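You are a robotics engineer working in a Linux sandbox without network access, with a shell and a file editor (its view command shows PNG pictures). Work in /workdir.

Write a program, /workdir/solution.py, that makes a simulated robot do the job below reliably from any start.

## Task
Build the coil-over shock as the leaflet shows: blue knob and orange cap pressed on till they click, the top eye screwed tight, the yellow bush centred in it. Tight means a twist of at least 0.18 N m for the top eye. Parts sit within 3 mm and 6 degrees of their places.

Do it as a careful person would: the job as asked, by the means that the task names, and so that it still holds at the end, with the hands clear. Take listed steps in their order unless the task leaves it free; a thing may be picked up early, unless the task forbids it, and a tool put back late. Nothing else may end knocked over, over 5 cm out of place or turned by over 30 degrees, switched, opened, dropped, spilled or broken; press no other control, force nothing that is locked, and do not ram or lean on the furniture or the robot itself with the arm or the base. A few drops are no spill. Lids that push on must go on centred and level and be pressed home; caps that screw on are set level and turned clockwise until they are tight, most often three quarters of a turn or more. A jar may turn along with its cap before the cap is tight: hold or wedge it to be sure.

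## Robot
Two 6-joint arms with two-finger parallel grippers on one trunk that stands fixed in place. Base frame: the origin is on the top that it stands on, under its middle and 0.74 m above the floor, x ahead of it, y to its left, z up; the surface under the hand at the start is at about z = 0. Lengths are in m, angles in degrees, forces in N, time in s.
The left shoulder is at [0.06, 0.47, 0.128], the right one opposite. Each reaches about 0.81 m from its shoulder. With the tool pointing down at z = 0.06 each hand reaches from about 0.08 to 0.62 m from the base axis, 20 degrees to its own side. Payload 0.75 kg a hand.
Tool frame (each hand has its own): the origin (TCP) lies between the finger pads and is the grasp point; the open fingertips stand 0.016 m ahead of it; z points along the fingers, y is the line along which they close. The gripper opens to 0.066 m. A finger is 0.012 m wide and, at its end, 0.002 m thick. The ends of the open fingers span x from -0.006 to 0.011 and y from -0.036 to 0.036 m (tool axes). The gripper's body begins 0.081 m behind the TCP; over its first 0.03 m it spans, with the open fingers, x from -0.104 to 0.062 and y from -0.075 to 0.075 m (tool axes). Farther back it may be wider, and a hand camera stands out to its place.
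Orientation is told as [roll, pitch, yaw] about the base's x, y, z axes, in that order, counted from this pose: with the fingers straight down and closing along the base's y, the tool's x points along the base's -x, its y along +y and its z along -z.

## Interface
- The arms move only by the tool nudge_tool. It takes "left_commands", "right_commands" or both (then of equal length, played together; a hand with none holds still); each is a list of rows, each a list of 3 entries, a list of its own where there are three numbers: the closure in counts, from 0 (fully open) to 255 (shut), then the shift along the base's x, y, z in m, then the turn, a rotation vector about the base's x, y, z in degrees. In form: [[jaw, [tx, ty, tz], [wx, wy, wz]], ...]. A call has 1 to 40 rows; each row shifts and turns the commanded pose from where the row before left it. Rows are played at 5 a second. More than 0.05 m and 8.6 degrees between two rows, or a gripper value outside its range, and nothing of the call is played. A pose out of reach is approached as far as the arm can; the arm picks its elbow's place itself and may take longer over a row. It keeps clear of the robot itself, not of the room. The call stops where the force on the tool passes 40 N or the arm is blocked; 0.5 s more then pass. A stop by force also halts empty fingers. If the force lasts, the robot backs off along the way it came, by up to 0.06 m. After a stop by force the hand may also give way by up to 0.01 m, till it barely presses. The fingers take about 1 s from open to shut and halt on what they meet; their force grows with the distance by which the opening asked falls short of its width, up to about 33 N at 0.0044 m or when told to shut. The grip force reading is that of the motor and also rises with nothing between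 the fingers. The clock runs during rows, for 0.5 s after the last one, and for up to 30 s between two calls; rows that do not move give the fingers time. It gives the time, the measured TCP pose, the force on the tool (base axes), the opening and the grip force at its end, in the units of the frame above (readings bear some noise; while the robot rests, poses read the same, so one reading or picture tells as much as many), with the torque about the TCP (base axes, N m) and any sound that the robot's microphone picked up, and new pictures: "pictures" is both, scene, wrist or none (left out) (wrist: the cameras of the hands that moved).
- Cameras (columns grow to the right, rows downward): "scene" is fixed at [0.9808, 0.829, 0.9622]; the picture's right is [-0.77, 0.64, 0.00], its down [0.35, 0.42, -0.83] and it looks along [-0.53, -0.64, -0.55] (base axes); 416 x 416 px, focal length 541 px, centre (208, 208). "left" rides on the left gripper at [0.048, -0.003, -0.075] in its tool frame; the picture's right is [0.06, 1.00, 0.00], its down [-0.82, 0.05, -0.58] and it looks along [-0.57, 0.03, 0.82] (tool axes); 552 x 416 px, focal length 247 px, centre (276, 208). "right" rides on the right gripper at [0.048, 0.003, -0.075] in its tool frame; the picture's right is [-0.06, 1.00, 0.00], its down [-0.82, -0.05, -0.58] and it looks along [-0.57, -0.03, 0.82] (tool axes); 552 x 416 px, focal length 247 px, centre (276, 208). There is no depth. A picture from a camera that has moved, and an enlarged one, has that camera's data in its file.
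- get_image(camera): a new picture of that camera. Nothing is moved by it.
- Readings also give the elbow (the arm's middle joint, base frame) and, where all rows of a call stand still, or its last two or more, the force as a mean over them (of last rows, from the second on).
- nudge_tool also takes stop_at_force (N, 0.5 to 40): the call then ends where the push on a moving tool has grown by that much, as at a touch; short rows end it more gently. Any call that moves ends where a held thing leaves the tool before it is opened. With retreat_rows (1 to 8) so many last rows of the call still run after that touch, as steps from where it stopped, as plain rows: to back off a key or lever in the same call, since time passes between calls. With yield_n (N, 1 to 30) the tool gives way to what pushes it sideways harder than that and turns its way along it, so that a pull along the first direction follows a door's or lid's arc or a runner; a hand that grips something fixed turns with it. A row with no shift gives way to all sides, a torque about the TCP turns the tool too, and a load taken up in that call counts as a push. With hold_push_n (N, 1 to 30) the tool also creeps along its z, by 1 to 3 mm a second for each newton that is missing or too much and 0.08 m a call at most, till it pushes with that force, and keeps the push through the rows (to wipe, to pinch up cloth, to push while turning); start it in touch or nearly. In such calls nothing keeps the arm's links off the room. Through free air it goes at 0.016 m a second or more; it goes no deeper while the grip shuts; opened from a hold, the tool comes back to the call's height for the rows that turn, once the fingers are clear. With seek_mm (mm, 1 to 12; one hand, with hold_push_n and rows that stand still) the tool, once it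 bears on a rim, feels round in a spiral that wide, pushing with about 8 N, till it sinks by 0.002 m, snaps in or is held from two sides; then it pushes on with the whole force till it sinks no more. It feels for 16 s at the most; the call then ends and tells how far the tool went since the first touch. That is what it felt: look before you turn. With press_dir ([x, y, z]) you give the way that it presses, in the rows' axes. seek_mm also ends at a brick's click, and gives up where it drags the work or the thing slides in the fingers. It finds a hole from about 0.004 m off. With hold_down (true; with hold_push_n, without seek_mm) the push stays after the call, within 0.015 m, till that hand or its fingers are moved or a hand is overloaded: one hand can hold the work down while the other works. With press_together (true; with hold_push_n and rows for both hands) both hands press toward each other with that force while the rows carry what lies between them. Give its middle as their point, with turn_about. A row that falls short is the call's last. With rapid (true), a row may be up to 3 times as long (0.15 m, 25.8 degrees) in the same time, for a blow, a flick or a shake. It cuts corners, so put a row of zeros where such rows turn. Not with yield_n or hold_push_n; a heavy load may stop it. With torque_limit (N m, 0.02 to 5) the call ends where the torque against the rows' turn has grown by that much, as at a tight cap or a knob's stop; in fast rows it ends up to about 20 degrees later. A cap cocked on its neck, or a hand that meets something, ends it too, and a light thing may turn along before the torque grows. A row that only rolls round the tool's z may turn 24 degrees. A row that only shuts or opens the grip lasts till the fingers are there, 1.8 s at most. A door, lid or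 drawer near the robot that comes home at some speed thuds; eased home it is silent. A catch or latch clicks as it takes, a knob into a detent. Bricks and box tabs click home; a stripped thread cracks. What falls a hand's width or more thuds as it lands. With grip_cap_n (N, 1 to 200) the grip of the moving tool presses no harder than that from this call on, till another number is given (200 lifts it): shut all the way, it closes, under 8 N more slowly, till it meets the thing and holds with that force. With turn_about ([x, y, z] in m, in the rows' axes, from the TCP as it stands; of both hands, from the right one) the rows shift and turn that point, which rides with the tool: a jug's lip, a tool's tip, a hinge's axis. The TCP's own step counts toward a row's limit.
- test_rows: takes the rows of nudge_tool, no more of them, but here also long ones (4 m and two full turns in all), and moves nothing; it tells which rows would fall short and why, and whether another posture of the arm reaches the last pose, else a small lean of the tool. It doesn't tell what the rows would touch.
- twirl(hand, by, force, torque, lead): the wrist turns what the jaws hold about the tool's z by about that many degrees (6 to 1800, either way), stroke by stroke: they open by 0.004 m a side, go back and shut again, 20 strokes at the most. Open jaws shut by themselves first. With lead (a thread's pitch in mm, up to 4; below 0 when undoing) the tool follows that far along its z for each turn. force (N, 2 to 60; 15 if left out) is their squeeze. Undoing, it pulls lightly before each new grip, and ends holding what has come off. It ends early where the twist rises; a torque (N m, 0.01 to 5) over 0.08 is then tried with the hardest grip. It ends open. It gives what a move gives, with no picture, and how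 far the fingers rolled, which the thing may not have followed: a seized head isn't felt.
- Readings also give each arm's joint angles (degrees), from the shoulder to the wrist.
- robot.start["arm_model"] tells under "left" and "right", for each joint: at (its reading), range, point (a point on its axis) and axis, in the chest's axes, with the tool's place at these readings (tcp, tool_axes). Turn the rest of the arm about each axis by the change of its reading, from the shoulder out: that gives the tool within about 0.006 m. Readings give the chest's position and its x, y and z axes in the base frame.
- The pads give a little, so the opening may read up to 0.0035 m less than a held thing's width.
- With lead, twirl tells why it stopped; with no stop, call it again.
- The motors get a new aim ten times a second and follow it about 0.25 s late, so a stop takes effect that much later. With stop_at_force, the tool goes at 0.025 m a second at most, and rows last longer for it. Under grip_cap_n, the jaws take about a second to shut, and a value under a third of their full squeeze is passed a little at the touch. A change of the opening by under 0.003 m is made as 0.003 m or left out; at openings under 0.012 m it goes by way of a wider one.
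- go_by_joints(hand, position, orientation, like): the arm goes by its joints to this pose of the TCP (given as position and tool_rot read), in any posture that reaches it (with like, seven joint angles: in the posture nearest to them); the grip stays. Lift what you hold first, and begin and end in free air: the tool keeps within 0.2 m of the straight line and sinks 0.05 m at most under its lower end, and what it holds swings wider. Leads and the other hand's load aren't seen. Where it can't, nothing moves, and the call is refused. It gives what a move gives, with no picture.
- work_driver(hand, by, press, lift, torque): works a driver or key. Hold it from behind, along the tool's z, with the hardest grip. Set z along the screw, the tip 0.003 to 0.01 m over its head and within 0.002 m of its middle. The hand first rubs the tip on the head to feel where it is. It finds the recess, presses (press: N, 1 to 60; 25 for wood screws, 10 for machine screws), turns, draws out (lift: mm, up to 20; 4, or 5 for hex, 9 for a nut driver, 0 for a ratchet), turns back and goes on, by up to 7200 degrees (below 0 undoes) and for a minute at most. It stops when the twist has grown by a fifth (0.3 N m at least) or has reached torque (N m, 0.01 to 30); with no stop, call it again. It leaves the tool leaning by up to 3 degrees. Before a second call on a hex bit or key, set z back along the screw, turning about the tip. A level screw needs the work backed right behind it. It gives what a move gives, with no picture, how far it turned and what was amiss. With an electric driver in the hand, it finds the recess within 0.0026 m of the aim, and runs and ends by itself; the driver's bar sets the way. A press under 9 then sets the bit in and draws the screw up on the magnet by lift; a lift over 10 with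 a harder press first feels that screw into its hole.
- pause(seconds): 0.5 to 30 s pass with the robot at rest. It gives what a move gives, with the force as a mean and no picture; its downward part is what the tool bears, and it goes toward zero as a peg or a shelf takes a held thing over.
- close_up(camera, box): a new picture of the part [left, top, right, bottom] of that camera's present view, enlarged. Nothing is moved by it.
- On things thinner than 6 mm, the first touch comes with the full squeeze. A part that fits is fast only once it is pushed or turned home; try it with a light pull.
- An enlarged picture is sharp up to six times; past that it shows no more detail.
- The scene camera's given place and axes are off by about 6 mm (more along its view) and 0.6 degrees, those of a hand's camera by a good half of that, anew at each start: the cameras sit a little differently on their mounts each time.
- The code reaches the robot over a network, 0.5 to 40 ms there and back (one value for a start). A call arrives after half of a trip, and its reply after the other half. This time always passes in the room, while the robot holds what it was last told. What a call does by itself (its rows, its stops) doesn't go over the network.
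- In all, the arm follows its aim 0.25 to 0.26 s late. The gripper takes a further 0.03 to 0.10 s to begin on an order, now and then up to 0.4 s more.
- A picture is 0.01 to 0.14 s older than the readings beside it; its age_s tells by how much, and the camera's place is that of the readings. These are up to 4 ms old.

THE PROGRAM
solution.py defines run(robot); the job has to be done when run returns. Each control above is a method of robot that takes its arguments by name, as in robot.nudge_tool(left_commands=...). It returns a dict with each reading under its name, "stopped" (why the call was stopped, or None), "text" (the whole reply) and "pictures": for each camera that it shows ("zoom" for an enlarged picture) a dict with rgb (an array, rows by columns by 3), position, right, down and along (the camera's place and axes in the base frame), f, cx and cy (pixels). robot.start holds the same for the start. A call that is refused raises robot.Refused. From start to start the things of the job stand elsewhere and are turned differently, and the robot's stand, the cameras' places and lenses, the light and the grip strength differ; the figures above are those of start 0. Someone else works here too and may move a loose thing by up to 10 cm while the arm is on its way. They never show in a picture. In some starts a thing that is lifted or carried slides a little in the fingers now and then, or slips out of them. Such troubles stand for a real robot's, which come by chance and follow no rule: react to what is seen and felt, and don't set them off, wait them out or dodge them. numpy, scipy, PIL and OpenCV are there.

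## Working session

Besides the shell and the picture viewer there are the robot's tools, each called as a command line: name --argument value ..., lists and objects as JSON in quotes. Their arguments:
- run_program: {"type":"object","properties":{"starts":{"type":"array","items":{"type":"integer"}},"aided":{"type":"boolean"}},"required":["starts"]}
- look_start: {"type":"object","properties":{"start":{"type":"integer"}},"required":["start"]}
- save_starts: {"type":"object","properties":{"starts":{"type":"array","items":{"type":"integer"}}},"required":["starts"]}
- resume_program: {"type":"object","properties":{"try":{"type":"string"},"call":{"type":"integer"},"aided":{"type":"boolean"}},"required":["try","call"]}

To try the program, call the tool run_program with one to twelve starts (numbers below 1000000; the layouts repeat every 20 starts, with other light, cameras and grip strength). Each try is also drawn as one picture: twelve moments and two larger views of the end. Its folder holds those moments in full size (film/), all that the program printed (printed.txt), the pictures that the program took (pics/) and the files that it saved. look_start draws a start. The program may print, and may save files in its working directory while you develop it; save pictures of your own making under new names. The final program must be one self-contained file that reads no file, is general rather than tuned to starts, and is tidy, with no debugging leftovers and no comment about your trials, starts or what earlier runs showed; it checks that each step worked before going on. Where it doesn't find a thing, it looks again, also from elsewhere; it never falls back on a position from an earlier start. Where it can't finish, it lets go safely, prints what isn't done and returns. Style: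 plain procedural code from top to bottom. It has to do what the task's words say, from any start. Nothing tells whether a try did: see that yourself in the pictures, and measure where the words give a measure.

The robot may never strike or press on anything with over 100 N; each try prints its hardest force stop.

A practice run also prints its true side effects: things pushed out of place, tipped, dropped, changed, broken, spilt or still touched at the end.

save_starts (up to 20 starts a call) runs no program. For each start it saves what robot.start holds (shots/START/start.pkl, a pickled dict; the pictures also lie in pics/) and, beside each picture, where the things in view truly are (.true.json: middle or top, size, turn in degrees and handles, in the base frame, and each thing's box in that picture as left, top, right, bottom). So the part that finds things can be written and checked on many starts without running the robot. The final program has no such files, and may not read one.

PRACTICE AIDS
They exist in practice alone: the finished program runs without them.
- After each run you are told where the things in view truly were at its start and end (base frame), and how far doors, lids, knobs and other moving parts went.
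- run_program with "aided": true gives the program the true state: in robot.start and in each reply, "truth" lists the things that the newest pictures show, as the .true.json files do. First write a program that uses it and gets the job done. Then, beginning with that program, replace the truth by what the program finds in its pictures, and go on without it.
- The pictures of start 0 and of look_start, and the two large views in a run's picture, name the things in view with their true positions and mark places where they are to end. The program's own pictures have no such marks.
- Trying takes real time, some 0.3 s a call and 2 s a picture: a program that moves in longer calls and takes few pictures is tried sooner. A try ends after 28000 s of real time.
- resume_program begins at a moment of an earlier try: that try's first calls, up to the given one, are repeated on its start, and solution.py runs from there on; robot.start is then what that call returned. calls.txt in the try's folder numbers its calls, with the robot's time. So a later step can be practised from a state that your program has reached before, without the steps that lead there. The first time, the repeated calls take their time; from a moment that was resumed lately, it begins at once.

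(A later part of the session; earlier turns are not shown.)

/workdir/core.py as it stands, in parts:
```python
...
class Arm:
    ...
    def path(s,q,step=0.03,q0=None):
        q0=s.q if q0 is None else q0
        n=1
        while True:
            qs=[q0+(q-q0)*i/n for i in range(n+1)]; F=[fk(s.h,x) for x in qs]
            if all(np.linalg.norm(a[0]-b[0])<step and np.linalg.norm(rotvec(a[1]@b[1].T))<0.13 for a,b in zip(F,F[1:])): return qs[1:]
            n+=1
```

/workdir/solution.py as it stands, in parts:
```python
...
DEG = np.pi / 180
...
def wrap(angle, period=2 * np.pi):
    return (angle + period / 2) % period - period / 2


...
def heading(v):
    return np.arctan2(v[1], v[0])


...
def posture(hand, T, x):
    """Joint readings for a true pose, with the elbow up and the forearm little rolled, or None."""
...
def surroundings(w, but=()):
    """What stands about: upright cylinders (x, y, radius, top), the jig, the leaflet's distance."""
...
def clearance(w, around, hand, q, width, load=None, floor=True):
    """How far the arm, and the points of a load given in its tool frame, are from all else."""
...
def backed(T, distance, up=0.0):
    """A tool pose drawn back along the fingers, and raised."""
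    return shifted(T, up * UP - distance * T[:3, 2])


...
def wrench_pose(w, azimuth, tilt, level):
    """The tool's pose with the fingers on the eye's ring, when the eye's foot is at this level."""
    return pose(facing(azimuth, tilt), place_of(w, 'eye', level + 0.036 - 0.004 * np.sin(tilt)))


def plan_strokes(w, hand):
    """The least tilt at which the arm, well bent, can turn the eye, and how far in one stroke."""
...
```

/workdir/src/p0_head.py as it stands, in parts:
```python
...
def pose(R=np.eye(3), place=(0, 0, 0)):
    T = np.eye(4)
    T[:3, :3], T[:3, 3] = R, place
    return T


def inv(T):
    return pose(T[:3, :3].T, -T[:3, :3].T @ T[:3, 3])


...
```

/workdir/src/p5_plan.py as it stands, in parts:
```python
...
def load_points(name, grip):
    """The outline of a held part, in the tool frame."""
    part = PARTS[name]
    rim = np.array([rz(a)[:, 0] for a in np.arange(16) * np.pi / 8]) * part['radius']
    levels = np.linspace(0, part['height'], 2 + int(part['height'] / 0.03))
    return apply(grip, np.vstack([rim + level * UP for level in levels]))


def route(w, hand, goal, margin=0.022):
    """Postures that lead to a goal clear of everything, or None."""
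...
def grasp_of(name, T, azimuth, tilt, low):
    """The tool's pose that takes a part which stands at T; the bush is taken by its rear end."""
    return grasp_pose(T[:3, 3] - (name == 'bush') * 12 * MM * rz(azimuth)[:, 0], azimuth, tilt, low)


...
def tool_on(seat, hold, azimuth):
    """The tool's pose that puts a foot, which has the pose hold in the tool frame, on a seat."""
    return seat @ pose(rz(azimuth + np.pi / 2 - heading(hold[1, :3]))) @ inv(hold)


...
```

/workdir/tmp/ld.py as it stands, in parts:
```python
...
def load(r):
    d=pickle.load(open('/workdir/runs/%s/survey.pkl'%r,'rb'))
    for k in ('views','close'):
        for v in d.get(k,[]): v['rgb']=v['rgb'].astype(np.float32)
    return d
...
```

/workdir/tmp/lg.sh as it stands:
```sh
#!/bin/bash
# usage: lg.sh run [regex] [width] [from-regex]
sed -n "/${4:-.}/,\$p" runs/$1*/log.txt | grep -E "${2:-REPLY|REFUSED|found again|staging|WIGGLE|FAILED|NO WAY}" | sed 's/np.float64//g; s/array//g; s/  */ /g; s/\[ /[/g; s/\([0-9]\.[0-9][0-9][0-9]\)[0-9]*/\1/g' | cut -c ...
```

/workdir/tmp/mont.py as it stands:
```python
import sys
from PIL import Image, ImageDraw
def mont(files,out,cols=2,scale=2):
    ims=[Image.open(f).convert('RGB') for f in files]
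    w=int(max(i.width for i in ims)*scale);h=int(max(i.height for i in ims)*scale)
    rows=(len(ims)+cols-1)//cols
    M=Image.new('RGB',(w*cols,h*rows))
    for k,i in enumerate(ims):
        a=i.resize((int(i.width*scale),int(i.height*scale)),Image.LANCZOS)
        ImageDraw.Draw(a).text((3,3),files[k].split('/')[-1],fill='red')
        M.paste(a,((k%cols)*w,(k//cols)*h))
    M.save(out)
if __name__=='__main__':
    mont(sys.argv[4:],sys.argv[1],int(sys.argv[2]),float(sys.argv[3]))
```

```bash
cd /workdir && echo ---35; tmp/lg.sh 034_start35 "." 170 "STEP ring" | head -48
```

```text
---35
 118.8 c89 ======== STEP ring
 118.8 c89 plan ring {'hand': 'left', 'azimuth': (0.696), 'tilt': 0.872, 'low': (0.003), 'ease': (0.741)}
 120.7 c90 travel right [0.3 -0.47 0.32] (2, ([1.16, -20.36, 92.74, -0.41, 108.56, 0.55]))
 123.7 c92 travel left [0.02 0.2 0.05] (5, ([-113.79, 22.79, 109.18, 23.21, 94.62, -162.35]))
 130.2 c98 see#64 left ring OK sc0.62 rk1.20 su9.9 n331 [-6.68 -7.1 -2.78 -0.69 0.53 0.09]
 131.7 c99 settle 1 [0.39 -1.08 -0.98 -0.14 -0.13 -0.06] [-0.01 -0.11 0.06 0. 0.04 0. ]
 131.7 c100 see#65 left ring OK sc0.60 rk1.13 su1.4 n343 [0.66 0.02 0.72 -0.15 0.22 -0.06]
 133.0 c101 settle 1 [1.03 0.02 -0.5 0.05 0. -0.09] [-0.05 -0.12 0.01 0. 0.08 0. ]
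 134.0 c102 settle 1 [0.57 0.3 -0.83 0.02 -0.08 -0.18] [-0.04 -0.16 -0.07 0. 0.14 0. ]
 135.9 c103 gripped ring 0.054 [-0.04 0.1 0.73 0.06 0.02 0.18]
 137.9 c105 see#66 left held ring OK sc0.75 rk1.29 su1.6 n384 [0.41 0.04 -5.36 -0.51 0.93 0.01]
 137.9 c105 ======== STEP heldring
 137.9 c105 descent ring 0.082 [((-0.133), (4.947), (0.082), 0)]
 137.9 c105 travel left [0.17 -0. 0.31] (6, ([-77.98, -5.3 , 95.65, 2.54, 38.42, -2.99]))
 142.2 c107 REPLY go_by_joints heard: thud | stopped (left hand): the held thing left the tool; the commanded pose is now the measured one
 142.2 c107 travel left [0.17 -0. 0.31] NO WAY
 144.3 c108 REPLY nudge_tool heard: thud, thud
 144.3 c108 travel left [-0.1 0.22 0.2 ] (3, ([-123.86, -2.09, 99.53, 2.29, 97.59, -2.64]))
 148.0 c112 travel left [0.02 0.18 0.2 ] (1, ([-100.06, -8.63, 105.54, 2.37, 88.03, -2.84]))
 149.3 c115 candidate ring [-0.1 0.18 0. ] 0.662 0.394 [(0.18), (0.1)]
 149.3 c115 candidate ring [-0.09 0.3 0. ] 0.656 0.411 [(0.23), (0.14)]
 149.3 c115 candidate ring [-0.1 0.2 0. ] 0.646 0.374 [(0.15), (0.11)]
 149.3 c115 found ring 0.9 False
 149.3 c115 found again ring False
 149.3 c115 travel left [0.21 0.31 0.3 ] (2, ([-48.44, -17.59, 95.5 , 2.32, 113.76, -23.3 ]))
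 153.1 c118 travel left [0.26 0.17 0.31] (1, ([-58.27, -1.47, 76.08, 2.5 , 100.12, 21.94]))
 154.5 c120 travel left [0.13 0.18 0.31] (1, ([-78.42, -32.18, 111.03, 2.81, 66. , -3.29]))
 156.0 c122 travel left [0.09 0.14 0.31] (1, ([-86.14, -7.15, 82.71, 2.46, 99.32, -32.94]))
 157.5 c124 travel left [0.11 0.28 0.3 ] (1, ([-78.28, -19.27, 97.6 , 2.33, 116.51, -3.14]))
 158.7 c127 candidate ring [-0.1 -0.39 0. ] 0.975 0.666 [(0.42), (0.19)]
 158.7 c127 candidate ring [-0.1 -0.09 0. ] 0.926 0.404 [(0.23), (0.16)]
 158.7 c127 candidate ring [-0.09 -0.36 0. ] 0.877 0.466 [(0.32), (0.2)]
 158.7 c127 found ring 0.9 False
 158.7 c127 found again ring False
 158.7 c127 travel left [0.3 0.47 0.32] (2, ([-1.91, -20.76, 93.26, 2.31, 106.97, -3.27]))
 164.3 c129 travel right [0.21 -0.31 0.3 ] (1, ([47.15, -17.33, 95.16, -0.51, 115.36, 20.6 ]))
 166.0 c131 travel right [0.26 -0.17 0.31] (1, ([56.97, -1.16, 75.74, -0.78, 101.7 , -24.69]))
 167.4 c133 travel right [0.13 -0.18 0.31] (1, ([77.42, -31.79, 110.64, -1.41, 67.61, 0.88]))
 168.9 c135 travel right [0.09 -0.14 0.31] (1, ([84.95, -6.7 , 82.31, -0.78, 100.91, 30.3 ]))
 170.4 c137 travel right [0.11 -0.28 0.3 ] (1, ([77.15, -18.87, 97.21, -0.5 , 118.11, 0.61]))
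 171.6 c140 candidate ring [-0.1 0.39 0. ] 0.958 0.662 [(0.39), (0.34)]
 171.6 c140 candidate ring [-0.1 0.08 0. ] 0.881 0.335 [(0.1), (0.1)]
 171.6 c140 candidate ring [-0.11 -0.27 0. ] 0.842 0.466 [(0.4), (0.07)]
 171.6 c140 found ring 0.9 False
 171.6 c140 found again ring False
 171.6 c140 travel right [0.3 -0.47 0.32] (2, ([0.85, -20.52, 92.88, -0.41, 108.58, 0.23]))
 176.8 c142 travel left [0.21 0.31 0.3 ] (1, ([-48.44, -17.59, 95.5 , 2.32, 113.76, -23.3 ]))
 178.5 c144 travel left [0.26 0.17 0.31] (1, ([-58.27, -1.47, 76.08, 2.5 , 100.12, 21.94]))
```

```bash
cd /workdir && echo ---27; tmp/lg.sh 034_start27 "." 170 "STEP oneye" | head -60
```

```text
---27
 639.0 c537 ======== STEP oneye
 639.0 c537 travel right [0.3 -0.47 0.32] (2, ([-1.57, -20.41, 93.35, 3.83, 108.82, -0.78]))
 642.0 c539 strokes left 0.0 180.0
 642.0 c540 see#240 scene eye OK sc0.77 rk1.41 su0.3 n221 [0.04 -0.07 0.04 -0.23 -0.07 -0.5 ]
 642.0 c540 eye at 249.268 76.193
 644.4 c541 travel left [0.18 0.04 0.33] NO WAY
 644.4 c541 strokes left 0.0 180.0
 644.4 c542 see#241 scene eye OK sc0.78 rk1.41 su0.3 n221 [0.03 -0.08 -0.02 -0.24 -0.07 -0.02]
 644.4 c542 eye at 249.277 76.179
 646.5 c543 travel left [0.18 0.04 0.33] NO WAY
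 646.5 c543 FAILED eye
```

```bash
cd /workdir && cat > tmp/st.py <<'E'
import sys,glob,pickle; sys.path.insert(0,'/workdir')
from solution import *
import solution
def state(run,name):
    f=sorted(glob.glob(f'/workdir/runs/{run}*/state_{name}_*.pkl'))[0]; w,s=pickle.load(open(f,'rb'))
    for v in w['views'].values(): v['rgb']=v['rgb'].astype(np.float32)
    return w
E
cat > tmp/t16.py <<'E'
exec(open('/workdir/tmp/st.py').read())
w=state('034_start27','oneye'); hand='left'
radial,tilt,span=plan_strokes(w,hand); yaw=heading(w['mounted']['eye'][:3,0]); print(radial/DEG,yaw/DEG)
start=radial+15*DEG+wrap(yaw-radial-15*DEG,span)
for d in (0.04,0.03,0.02,0):
    T=backed(wrench_pose(w,start,tilt,0.249),d); q=posture(hand,T,w['x']); print(d,None if q is None else (q/DEG,clearance(w,surroundings(w),hand,q,0.052)))
print(w[hand]['q']/DEG,w[hand]['refused'])
E
python3 tmp/t16.py; grep -E "^c10[5-8] " runs/034_start35/raw.txt | cut -c1-420; ls runs/034_start35/see | grep ring
```

```text
-74.40804923841222 166.5201242156588
0.04 None
0.03 (array([-73.63,  24.46,  37.9 ,  -1.59, 121.21, -60.93]), np.float64(0.008690715027843392))
0.02 (array([-73.62,  22.74,  42.88,  -1.6 , 117.95, -60.95]), np.float64(0.00868330617768702))
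0 (array([-73.6 ,  20.32,  50.86,  -1.62, 112.39, -60.98]), np.float64(0.00867504002558258))
[  1.7  -19.76  92.45  -2.21 110.86   0.6 ] []
c105 get_image taken
c106 go_by_joints time_s: 140.5 | left_position: [0.0448, 0.216, 0.1855] | left_tool_rot: [-4.2, -52.4, 42.8] | left_ft_force: [-0.1, 0.5, -5.4] | left_ft_torque: [-0.13, 0.15, 0.01] | left_width: 0.0544 | left_gripper_force: 32.2 | left_joint angles: [111.9, 7.6, 0.0, 104.0, -26.3, 114.3, 151.9] | left_elbow: [0.0231, 0.3779, 0.417] | right_position: [0.2962, -0.4666, 0.3197] | right_tool_rot: [-0.4, 1.1, 0.6] | rig
c107 go_by_joints time_s: 142.2 | left_position: [-0.0383, 0.1702, 0.3166] | left_tool_rot: [-16.4, -5.5, 0.5] | left_ft_force: [0.0, -1.4, 3.9] | left_ft_torque: [0.01, 0.06, -0.05] | left_width: 0.0263 | left_gripper_force: 0.0 | left_joint angles: [115.7, -15.0, 0.0, 90.7, -11.9, 91.7, 113.6] | left_elbow: [0.069, 0.4879, 0.433] | right_position: [0.2961, -0.4667, 0.3199] | right_tool_rot: [-0.4, 1.0, 0.6] | right
c108 nudge_tool time_s: 144.3 | left_position: [-0.0384, 0.1703, 0.3157] | left_tool_rot: [-16.3, -5.9, 0.6] | left_ft_force: [0.9, 1.8, -0.1] | left_mean force: [0.48, 0.98, 0.75] | left_ft_torque: [-0.17, 0.04, -0.01] | left_width: 0.0659 | left_gripper_force: 0.0 | left_joint angles: [116.0, -15.0, 0.0, 90.9, -12.3, 91.8, 113.9] | left_elbow: [0.069, 0.4879, 0.433] | right_position: [0.2962, -0.4667, 0.3199] | rig
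064_ring.jpg
065_ring.jpg
066_held_ring.jpg
```

```bash
cd /workdir && python3 tmp/mont.py tmp/o.png 2 0.9 runs/034_start35/see/065_ring.jpg runs/034_start35/see/066_held_ring.jpg; for r in runs/03[04]_*; do echo $r $(grep -A1 -E "gripped" $r/log.txt | grep -E "held" | sed -E 's/.*held ([a-z]+) (OK|NO).*\[ *([-0-9.]+) +([-0-9.]+) +([-0-9.]+) .*/\1:\5/' | tr '\n' ' '); done
```

```text
runs/030_start0 knob:-1.02 knob:-0.56 ring:-0.4 seat:0.26 helper:-0.23 coupler:0.45 cap:-0.25 packer:0.16 cone:-0.58 spring:-1.64 perch:0.13 eye:0.35 bush:0.58
runs/030_start1
runs/030_start2 knob:-0.99 knob:-1.82 ring:-0.56 ring:-1.16 seat:0.46 helper:-0.1 coupler:0.31 cap:0.55 packer:0.1 cone:-0.75 cone:0.34 spring:0.26 perch:0.51 eye:0.65 bush:1.4
runs/030_start4 knob:-0.41 knob:-1.57 ring:-0.51 seat:0.3 helper:-0.16 coupler:0.23 cap:0.55 packer:-0.26 cone:-0.71 spring:0.46 perch:0.2
runs/030_start5 knob:-0.64 knob:-1.01 ring:-0.47 seat:0.58 helper:0.69 coupler:0.65 cap:-0.63 packer:-0.1 cone:-0.1 spring:0.5 perch:0.09 eye:0.21 bush:0.52
runs/030_start6 knob:-1.41 ring:0.48 seat:-0.26 helper:0.61 coupler:0.29 cap:1.57 packer:-0.05 cone:0.31 spring:0.61 perch:-0.07 eye:0.36 bush:0.26
runs/034_start27 knob:-0.45 knob:-0.71 ring:-0.28 seat:-0.19 helper:0.17 coupler:-0.04 cap:0.99 packer:0.13 cone:-1.07 spring:-13.84 perch:0.54 eye:-0.14
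runs/034_start28 knob:-0.66 knob:-0.86 ring:-0.98 ring:-0.51 seat:1.39 helper:0.18 coupler:0.32 cap:-1.19 packer:-0.65 cone:-1.4 spring:0.33 perch:-0.32 eye:0.73 bush:0.8
runs/034_start29 knob:-0.25
runs/034_start31 knob:-0.25 knob:-0.31 ring:-0.25 seat:0.94 helper:-0.17 coupler:0.1 cap:0.33 packer:0.09 cone:-0.72 spring:0.75 perch:-0.16 eye:0.58 bush:1.84 bush:1.13
runs/034_start35 knob:-0.42 ring:-5.36
runs/034_start36 knob:-0.99 ring:0.12 seat:1.22 helper:0.13 coupler:0.28 cap:0.75 packer:0.09 cone:-0.91 cone:-1.62 spring:0.63 perch:0.72 eye:0.78 bush:0.83
```

View /workdir/tmp/o.png

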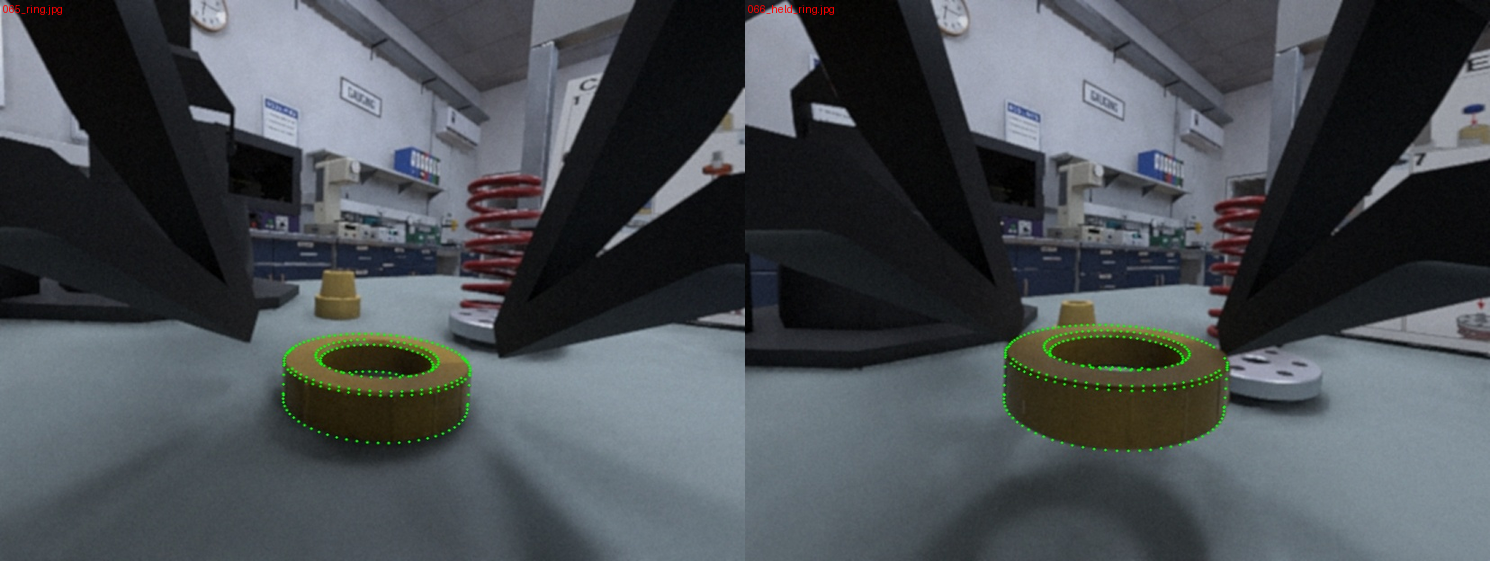

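```bash
cd /workdir && for s in 28 31 36; do echo --$s; tmp/lg.sh 034_start$s "eye at|turned back|stroke|twist|REPLY" 90 "STEP oneye" | awk '/stroke /{n+=$5; next} /twist/{t++; next} {print} END{print "sum",n,"twists",t}' | tail -14 | grep -v "eye at 244" ;  tmp/lg.sh 034_start$s "eye at" | tail -1; done; tmp/lg.sh 034_start36 "stopped" 200; tmp/lg.sh 034_start29 "staging" 400
```

```text
--28
 646.3 c535 eye at 249.056 11.682
 646.3 c535 turned back 121.156
 810.9 c578 REPLY nudge_tool stopped in row 18 (left hand): the torque grew by the amount 
 826.7 c593 eye at 243.768 -18.328
 844.4 c610 eye at 243.768 -18.254
 844.4 c610 eye at 243.768 -18.325
 846.3 c613 eye at 243.768 -18.235
 846.3 c613 eye at 243.768 -18.245
 854.7 c618 eye at 243.768 -18.228
 854.7 c618 eye at 243.768 -18.392
 889.5 c647 eye at 243.768 -18.286
 907.3 c663 eye at 243.768 -18.252
 930.2 c684 eye at 243.768 -18.165
sum 1458.4 twists 10
 930.2 c684 eye at 243.768 -18.165
--31
 598.9 c509 strokes right 8.0 90.0
 598.9 c510 eye at 249.612 78.420
 603.6 c514 eye at 249.612 78.122
 605.1 c516 eye at 249.612 77.908
 616.2 c520 REPLY nudge_tool stopped in row 17 (right hand): the held thing left the tool;
 618.5 c522 turned back 113.091
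 885.2 c651 REPLY nudge_tool stopped in row 4 (right hand): the torque grew by the amount 
sum 1521.75 twists 19
1019.5 c773 eye at 244.613 0.505
--36
 651.7 c560 eye at 249.398 8.977
 651.7 c560 turned back 90.226
 662.1 c569 eye at 249.506 12.539
 662.1 c569 turned back 2.023
 858.3 c637 REPLY nudge_tool stopped in row 13 (right hand): the torque grew by the amount
sum 1449.74 twists 18
 920.2 c697 eye at 244.558 -17.371
 634.7 c549 REPLY nudge_tool stopped in row 14 (right hand): the force on the tool passed its limit at 40 N (the readings are from after the stop); the commanded pose is now the measured one
 858.3 c637 REPLY nudge_tool stopped in row 13 (right hand): the torque grew by the amount asked; the commanded pose is now the measured one
 22.1 c28 staging knob ({'hand': 'right', 'azimuth': (2.224), 'tilt': (0.174), 'low': (0.004), 'ease': (0.656)}, ([0.06, 0.09, 0. ]), {'hand': 'right', 'azimuth': (3.298), 'tilt': (0.174), 'low': (0.004), 'ease': (0.684)})
```

```bash
cd /workdir && for s in 28 31 36; do echo --$s; tmp/lg.sh 034_start$s "eye at|turned back|strokes|stroke |twist|REPLY|settle" 130 "STEP oneye" | awk '/stroke /{n++; if(n>2) next} /twist/{t++; next} /settle/{next} {print}' | head -12; done; echo; tmp/lg.sh 034_start28 "stroke |twist" 130 "STEP oneye" | tail -13;  tmp/lg.sh 034_start36 "stroke |twist" 130 "STEP oneye" | tail -20; grep -E "^c54[6-9] " runs/034_start36/raw.txt | grep nudge | sed 's/.*right_position/right_position/' | cut -c1-330
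```

```text
--28
 605.8 c512 strokes left 0.0 180.0
 605.8 c513 eye at 249.208 75.618
 611.3 c517 eye at 249.208 76.144
 612.8 c519 eye at 249.208 76.423
 627.1 c524 REPLY nudge_tool stopped in row 14 (left hand): the held thing left the tool; the commanded pose is now the measured o
 629.8 c526 eye at 249.64 69.843
 629.8 c526 turned back 114.576
 646.3 c535 eye at 249.056 11.682
 646.3 c535 turned back 121.156
 654.8 c538 stroke True 86.538 [173.81 41.83 284.21] [1. -3.8 0.2] [-0.01 0.07 0.07] 0.019
 675.9 c544 stroke True 180.151 [173.61 41.83 284.99] [1.9 -7.4 1.5] [0.11 0. 0.1 ] 0.019
 810.9 c578 REPLY nudge_tool stopped in row 18 (left hand): the torque grew by the amount asked; the commanded pose is now the mea
--31
 598.9 c509 strokes right 8.0 90.0
 598.9 c510 eye at 249.612 78.420
 603.6 c514 eye at 249.612 78.122
 605.1 c516 eye at 249.612 77.908
 616.2 c520 REPLY nudge_tool stopped in row 17 (right hand): the held thing left the tool; the commanded pose is now the measured 
 618.5 c522 turned back 113.091
 630.3 c529 stroke True 69.507 [169.08 -12.99 286.18] [-2.7 -13.9 -9.2] [0.17 0.04 0.04] 0.030
 645.1 c535 stroke True 90.209 [169.18 -13.2 285.14] [-1.8 -13.8 -5.2] [0.3 0.04 0.05] 0.019
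 885.2 c651 REPLY nudge_tool stopped in row 4 (right hand): the torque grew by the amount asked; the commanded pose is now the mea
 909.4 c675 eye at 244.613 -0.248
 953.8 c716 eye at 244.613 0.080
 957.5 c721 eye at 244.613 0.370
--36
 620.1 c538 strokes right 0.0 180.0
 620.1 c539 eye at 249.438 -82.386
 625.6 c543 eye at 249.438 -82.768
 627.0 c545 eye at 249.438 -82.893
 634.7 c549 REPLY nudge_tool stopped in row 14 (right hand): the force on the tool passed its limit at 40 N (the readings are from
 636.8 c551 eye at 249.416 -79.226
 636.8 c551 turned back 93.893
 651.7 c560 eye at 249.398 8.977
 651.7 c560 turned back 90.226
 662.1 c569 eye at 249.506 12.539
 662.1 c569 turned back 2.023
 675.0 c576 stroke True 110.377 [123.68 -91.02 285.49] [-0.2 -0.9 -0.4] [0.22 -0.15 0.02] 0.019

 773.0 c568 stroke True 180.352 [173.51 41.76 280.21] [0.1 -4.7 -0.4] [0.14 -0.03 0.1 ] 0.019
 794.0 c573 stroke True 179.548 [173.91 42.17 281.12] [4.2 -13.8 14.3] [0.34 0.1 0.03] 0.019
 810.9 c578 stroke False 111.740 [173.23 42.45 278.89] [0.9 1.3 0.7] [-0.13 -0.09 -0.16] 0.019
 811.8 c579 twist 1 21.189 [-3. 8.1 -13.1] [-0.15 -0.19 0.16] 0.019
 812.8 c580 twist 2 22.190 [2.2 -9.9 6.5] [0.37 -0.01 0.27] 0.019
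 813.7 c581 twist 3 23.598 [-1.9 5. -9. ] [0.03 -0.11 0.25] 0.019
 814.6 c582 twist 4 24.898 [-0.1 -1.4 -1.2] [0.32 -0.06 0.27] 0.019
 815.6 c583 twist 5 26.291 [0.5 -4.1 0.1] [0.37 -0.08 0.26] 0.019
 816.5 c584 twist 6 27.890 [-0.5 -1.6 -2.5] [0.31 -0.02 0.32] 0.019
 817.4 c585 twist 7 28.989 [-0.8 0.6 -5.9] [0.07 0.11 0.31] 0.019
 818.4 c586 twist 8 30.591 [-1.2 3. -3.3] [0.03 -0.16 0.37] 0.019
 819.3 c587 twist 9 32.000 [-2.2 8.9 -9.6] [-0.27 -0.05 0.41] 0.019
 820.2 c588 twist 10 33.299 [-0.6 0.8 -1.5] [0.08 0.06 0.41] 0.019
 841.0 c632 stroke True 180.118 [124.75 -91.14 280.92] [2.8 3.6 0. ] [0.39 -0.12 0.04] 0.019
 858.3 c637 stroke False 79.065 [123.27 -90.46 281.27] [-0.3 -1.5 -1.7] [0.05 0.07 -0.15] 0.019
 859.2 c638 twist 1 -12.800 [-1.7 -6.5 -0.4] [0.23 -0.23 0.04] 0.019
 860.2 c639 twist 2 -11.497 [2.8 10.7 10.5] [-0.16 0.15 0.2 ] 0.019
 861.1 c640 twist 3 -10.000 [3.1 17.8 11.1] [-0.14 0.11 0.21] 0.019
 862.0 c641 twist 4 -8.796 [3.7 16.6 13.7] [-0.25 0. 0.17] 0.019
 863.0 c642 twist 5 -7.197 [1.4 2.2 0.9] [0.29 0.09 0.21] 0.019
 863.9 c643 twist 6 -5.793 [2.1 8.7 5.7] [-0.08 -0.06 0.21] 0.019
 864.8 c644 twist 7 -4.203 [4.8 14.1 12.7] [-0.22 0.01 0.21] 0.019
 865.8 c645 twist 8 -2.795 [3.3 7.9 6.7] [-0.02 -0.02 0.19] 0.019
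 866.7 c646 twist 9 -1.197 [3.5 8.3 9.1] [-0.07 0.06 0.25] 0.019
 867.6 c647 twist 10 -0.091 [0.8 -0.4 0.2] [0.25 -0.19 0.28] 0.019
 868.5 c648 twist 11 1.608 [2.5 1.4 3.1] [0.04 0.07 0.28] 0.019
 869.5 c649 twist 12 3.107 [1.9 -0.7 0.2] [0.31 0.03 0.29] 0.019
 870.4 c650 twist 13 4.399 [2.4 0.7 -0.5] [0.22 -0.01 0.31] 0.019
 871.4 c651 twist 14 5.607 [2. 2. 0.3] [0.25 -0.02 0.37] 0.019
 872.3 c652 twist 15 6.997 [1.8 1.5 0.7] [0.24 -0.05 0.37] 0.019
 873.2 c653 twist 16 8.505 [1.6 -0.9 0.8] [0.34 -0.32 0.4 ] 0.019
 874.1 c654 twist 17 10.005 [3.8 7.7 7.8] [-0.09 0.06 0.45] 0.019
 875.1 c655 twist 18 11.406 [2.6 6.1 4.7] [0.06 -0.03 0.51] 0.019
right_position: [0.1192, -0.0827, 0.285] | right_tool_rot: [3.2, 1.1, 8.7] | right_ft_force: [1.8, 11.5, 7.1] | right_ft_torque: [-0.26, 0.05, 0.02] | right_width: 0.0517 | right_gripper_force: 0.1 | right_joint angles: [80.3, 5.7, 0.0, 72.1, 2.1, 99.6, 72.0] | right_elbow: [0.075, -0.382, 0.4209] | right joints allow a turn abo
right_position: [0.1195, -0.083, 0.2849] | right_tool_rot: [3.1, 1.1, 8.3] | right_ft_force: [-0.3, -5.2, -3.9] | right_ft_torque: [0.22, -0.08, 0.0] | right_width: 0.0517 | right_gripper_force: 0.0 | right_joint angles: [80.2, 5.7, 0.0, 72.1, 2.1, 99.6, 72.3] | right_elbow: [0.075, -0.382, 0.4209] | right joints allow a turn ab
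right_position: [0.1177, -0.0826, 0.285] | right_tool_rot: [3.0, 1.3, 8.2] | right_ft_force: [-0.7, -5.8, -2.5] | right_mean force: [-1.17, -6.02, -2.71] | right_ft_torque: [0.4, 0.02, 0.0] | right_width: 0.0196 | right_gripper_force: 27.8 | right_joint angles: [80.4, 5.8, 0.0, 71.9, 2.2, 99.8, 72.6] | right_elbow: [0.075, -0.38
right_position: [0.1124, -0.0983, 0.2881] | right_tool_rot: [2.3, 0.8, 77.0] | right_ft_force: [-2.9, -8.9, 7.9] | right_ft_torque: [0.11, 0.33, -0.21] | right_width: 0.0157 | right_gripper_force: 28.3 | right_joint angles: [80.7, 4.9, 0.0, 72.4, 2.5, 103.4, 4.3] | right_elbow: [0.074, -0.3859, 0.4219] | right joints allow a tur
```

```bash
cd /workdir && tmp/lg.sh 034_start29 "." 200 "STEP knob" | head -16 | cut -c1-200; cat > tmp/t16.py <<'E'
exec(open('/workdir/tmp/st.py').read())
w=state('034_start29','knob'); hand='right'; name='knob'
g=grasp_of(name,w['loose'][name],2.224,0.1745,0.004); arm=w[hand]
arm['held']=name; arm['grip']=inv(g)@w['loose'].pop(name); arm['width']=arm['gripped']=0.023; arm['q']=posture(hand,backed(g,0,0.032),w['x'])
T=tool_on(pose(place=[0.06,0.09,0.03]),arm['grip'],3.298); q=posture(hand,T,w['x']); print(q/DEG, arm['q']/DEG)
load=load_points(name,arm['grip']); ar=surroundings(w)
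print(clearance(w,ar,hand,q,0.023,load),clearance(w,ar,hand,arm['q'],0.023,load))
import time;t=time.time();print(route(w,hand,q),time.time()-t)
print({n:(T[:3,3]*1e3).round().tolist() for n,T in w['loose'].items()}, w['x'][44:47])
E
python3 tmp/t16.py
```

```text
 22.1 c28 ======== STEP knob
 22.1 c28 staging knob ({'hand': 'right', 'azimuth': (2.224), 'tilt': (0.174), 'low': (0.004), 'ease': (0.656)}, ([0.06, 0.09, 0. ]), {'hand': 'right', 'azimuth': (3.298), 'tilt': (0.174), 'low': (0.0
 54.2 c29 travel left [0.3 0.47 0.32] (2, ([0.25, -20.56, 93. , -1.89, 107.46, 1.99]))
 57.3 c31 travel right [0.17 -0.12 0.07] (5, ([68.76, 4.55, 116.97, 10.35, 50.37, -68.97]))
 64.4 c37 see#46 right knob OK sc0.82 rk1.54 su0.5 n128 [0.03 2.8 -0.44 -0.05 0.04 0.02]
 65.9 c38 settle 1 [-0.27 1.22 0.11 0.04 0.07 -0.15] [-0.02 -0.07 0.11 0. -0.01 0. ]
 65.9 c39 see#47 right knob OK sc0.80 rk1.52 su0.4 n154 [-0.65 1.75 0.35 -0.08 -0.03 -0. ]
 67.1 c40 settle 1 [-0.52 -0.17 -0.21 0.11 0.03 -0.27] [-0.04 -0.02 0.01 0. 0.06 0. ]
 68.0 c41 settle 1 [-0.27 0.1 -0.13 0.11 0.04 -0.2 ] [-0.04 -0.01 -0.05 0. 0.11 0. ]
 70.0 c42 gripped knob 0.023 [-0.12 -0.21 0.04 -0.13 -0.01 0.14]
 71.9 c44 see#48 right held knob OK sc0.72 rk1.32 su1.6 n136 [-0.95 1.41 -0.25 0.62 1.22 -0. ]
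 71.9 c44 travel right [0.06 0.09 0.05] NO WAY
 71.9 c44 travel right [0.22 -0.32 0.3 ] (4, ([45.58, -18.68, 96.08, -0.29, 111.13, 17.02]))
 78.0 c49 travel right [0.27 -0.18 0.31] (1, ([55.64, -2.65, 76.96, -0.38, 97.22, -27.94]))
 79.4 c51 travel right [0.14 -0.18 0.31] (1, ([76.27, -33.31, 111.3 , -0.94, 63.54, -2.25]))
 80.8 c53 travel right [0.1 -0.14 0.31] (1, ([83.97, -8.25, 83.25, -0.43, 96.53, 27.38]))
[  88.35   47.58   48.66    9.43   82.37 -105.81] [ 69.75   6.43 117.22  10.55  48.13 -68.42]
0.01849358033018333 0.01498604353456065
[array([ 1.22, -0.02,  1.85,  0.15,  1.16, -1.13]), array([ 1.24, -0.17,  1.24, -0.01,  1.37, -1.56]), array([ 1.27, -0.32,  0.64, -0.18,  1.57, -2.  ]), array([ 1.41,  0.26,  0.74, -0.01,  1.5 , -1.92]), array([ 1.54,  0.83,  0.85,  0.16,  1.44, -1.85])] 0.8802735805511475
{'seat': [101.0, 183.0, 22.0], 'packer': [172.0, 209.0, 22.0], 'eye': [53.0, 272.0, 22.0], 'bush': [128.0, 299.0, 22.0], 'spring': [80.0, -193.0, 0.0], 'cap': [260.0, 151.0, 0.0], 'ring': [262.0, -304.0, 0.0], 'helper': [290.0, -114.0, 0.0], 'cone': [200.0, -396.0, 0.0], 'coupler': [369.0, 235.0, 0.0], 'perch': [176.0, -289.0, 0.0]} [ 0.18 -0.04  1.56]
```

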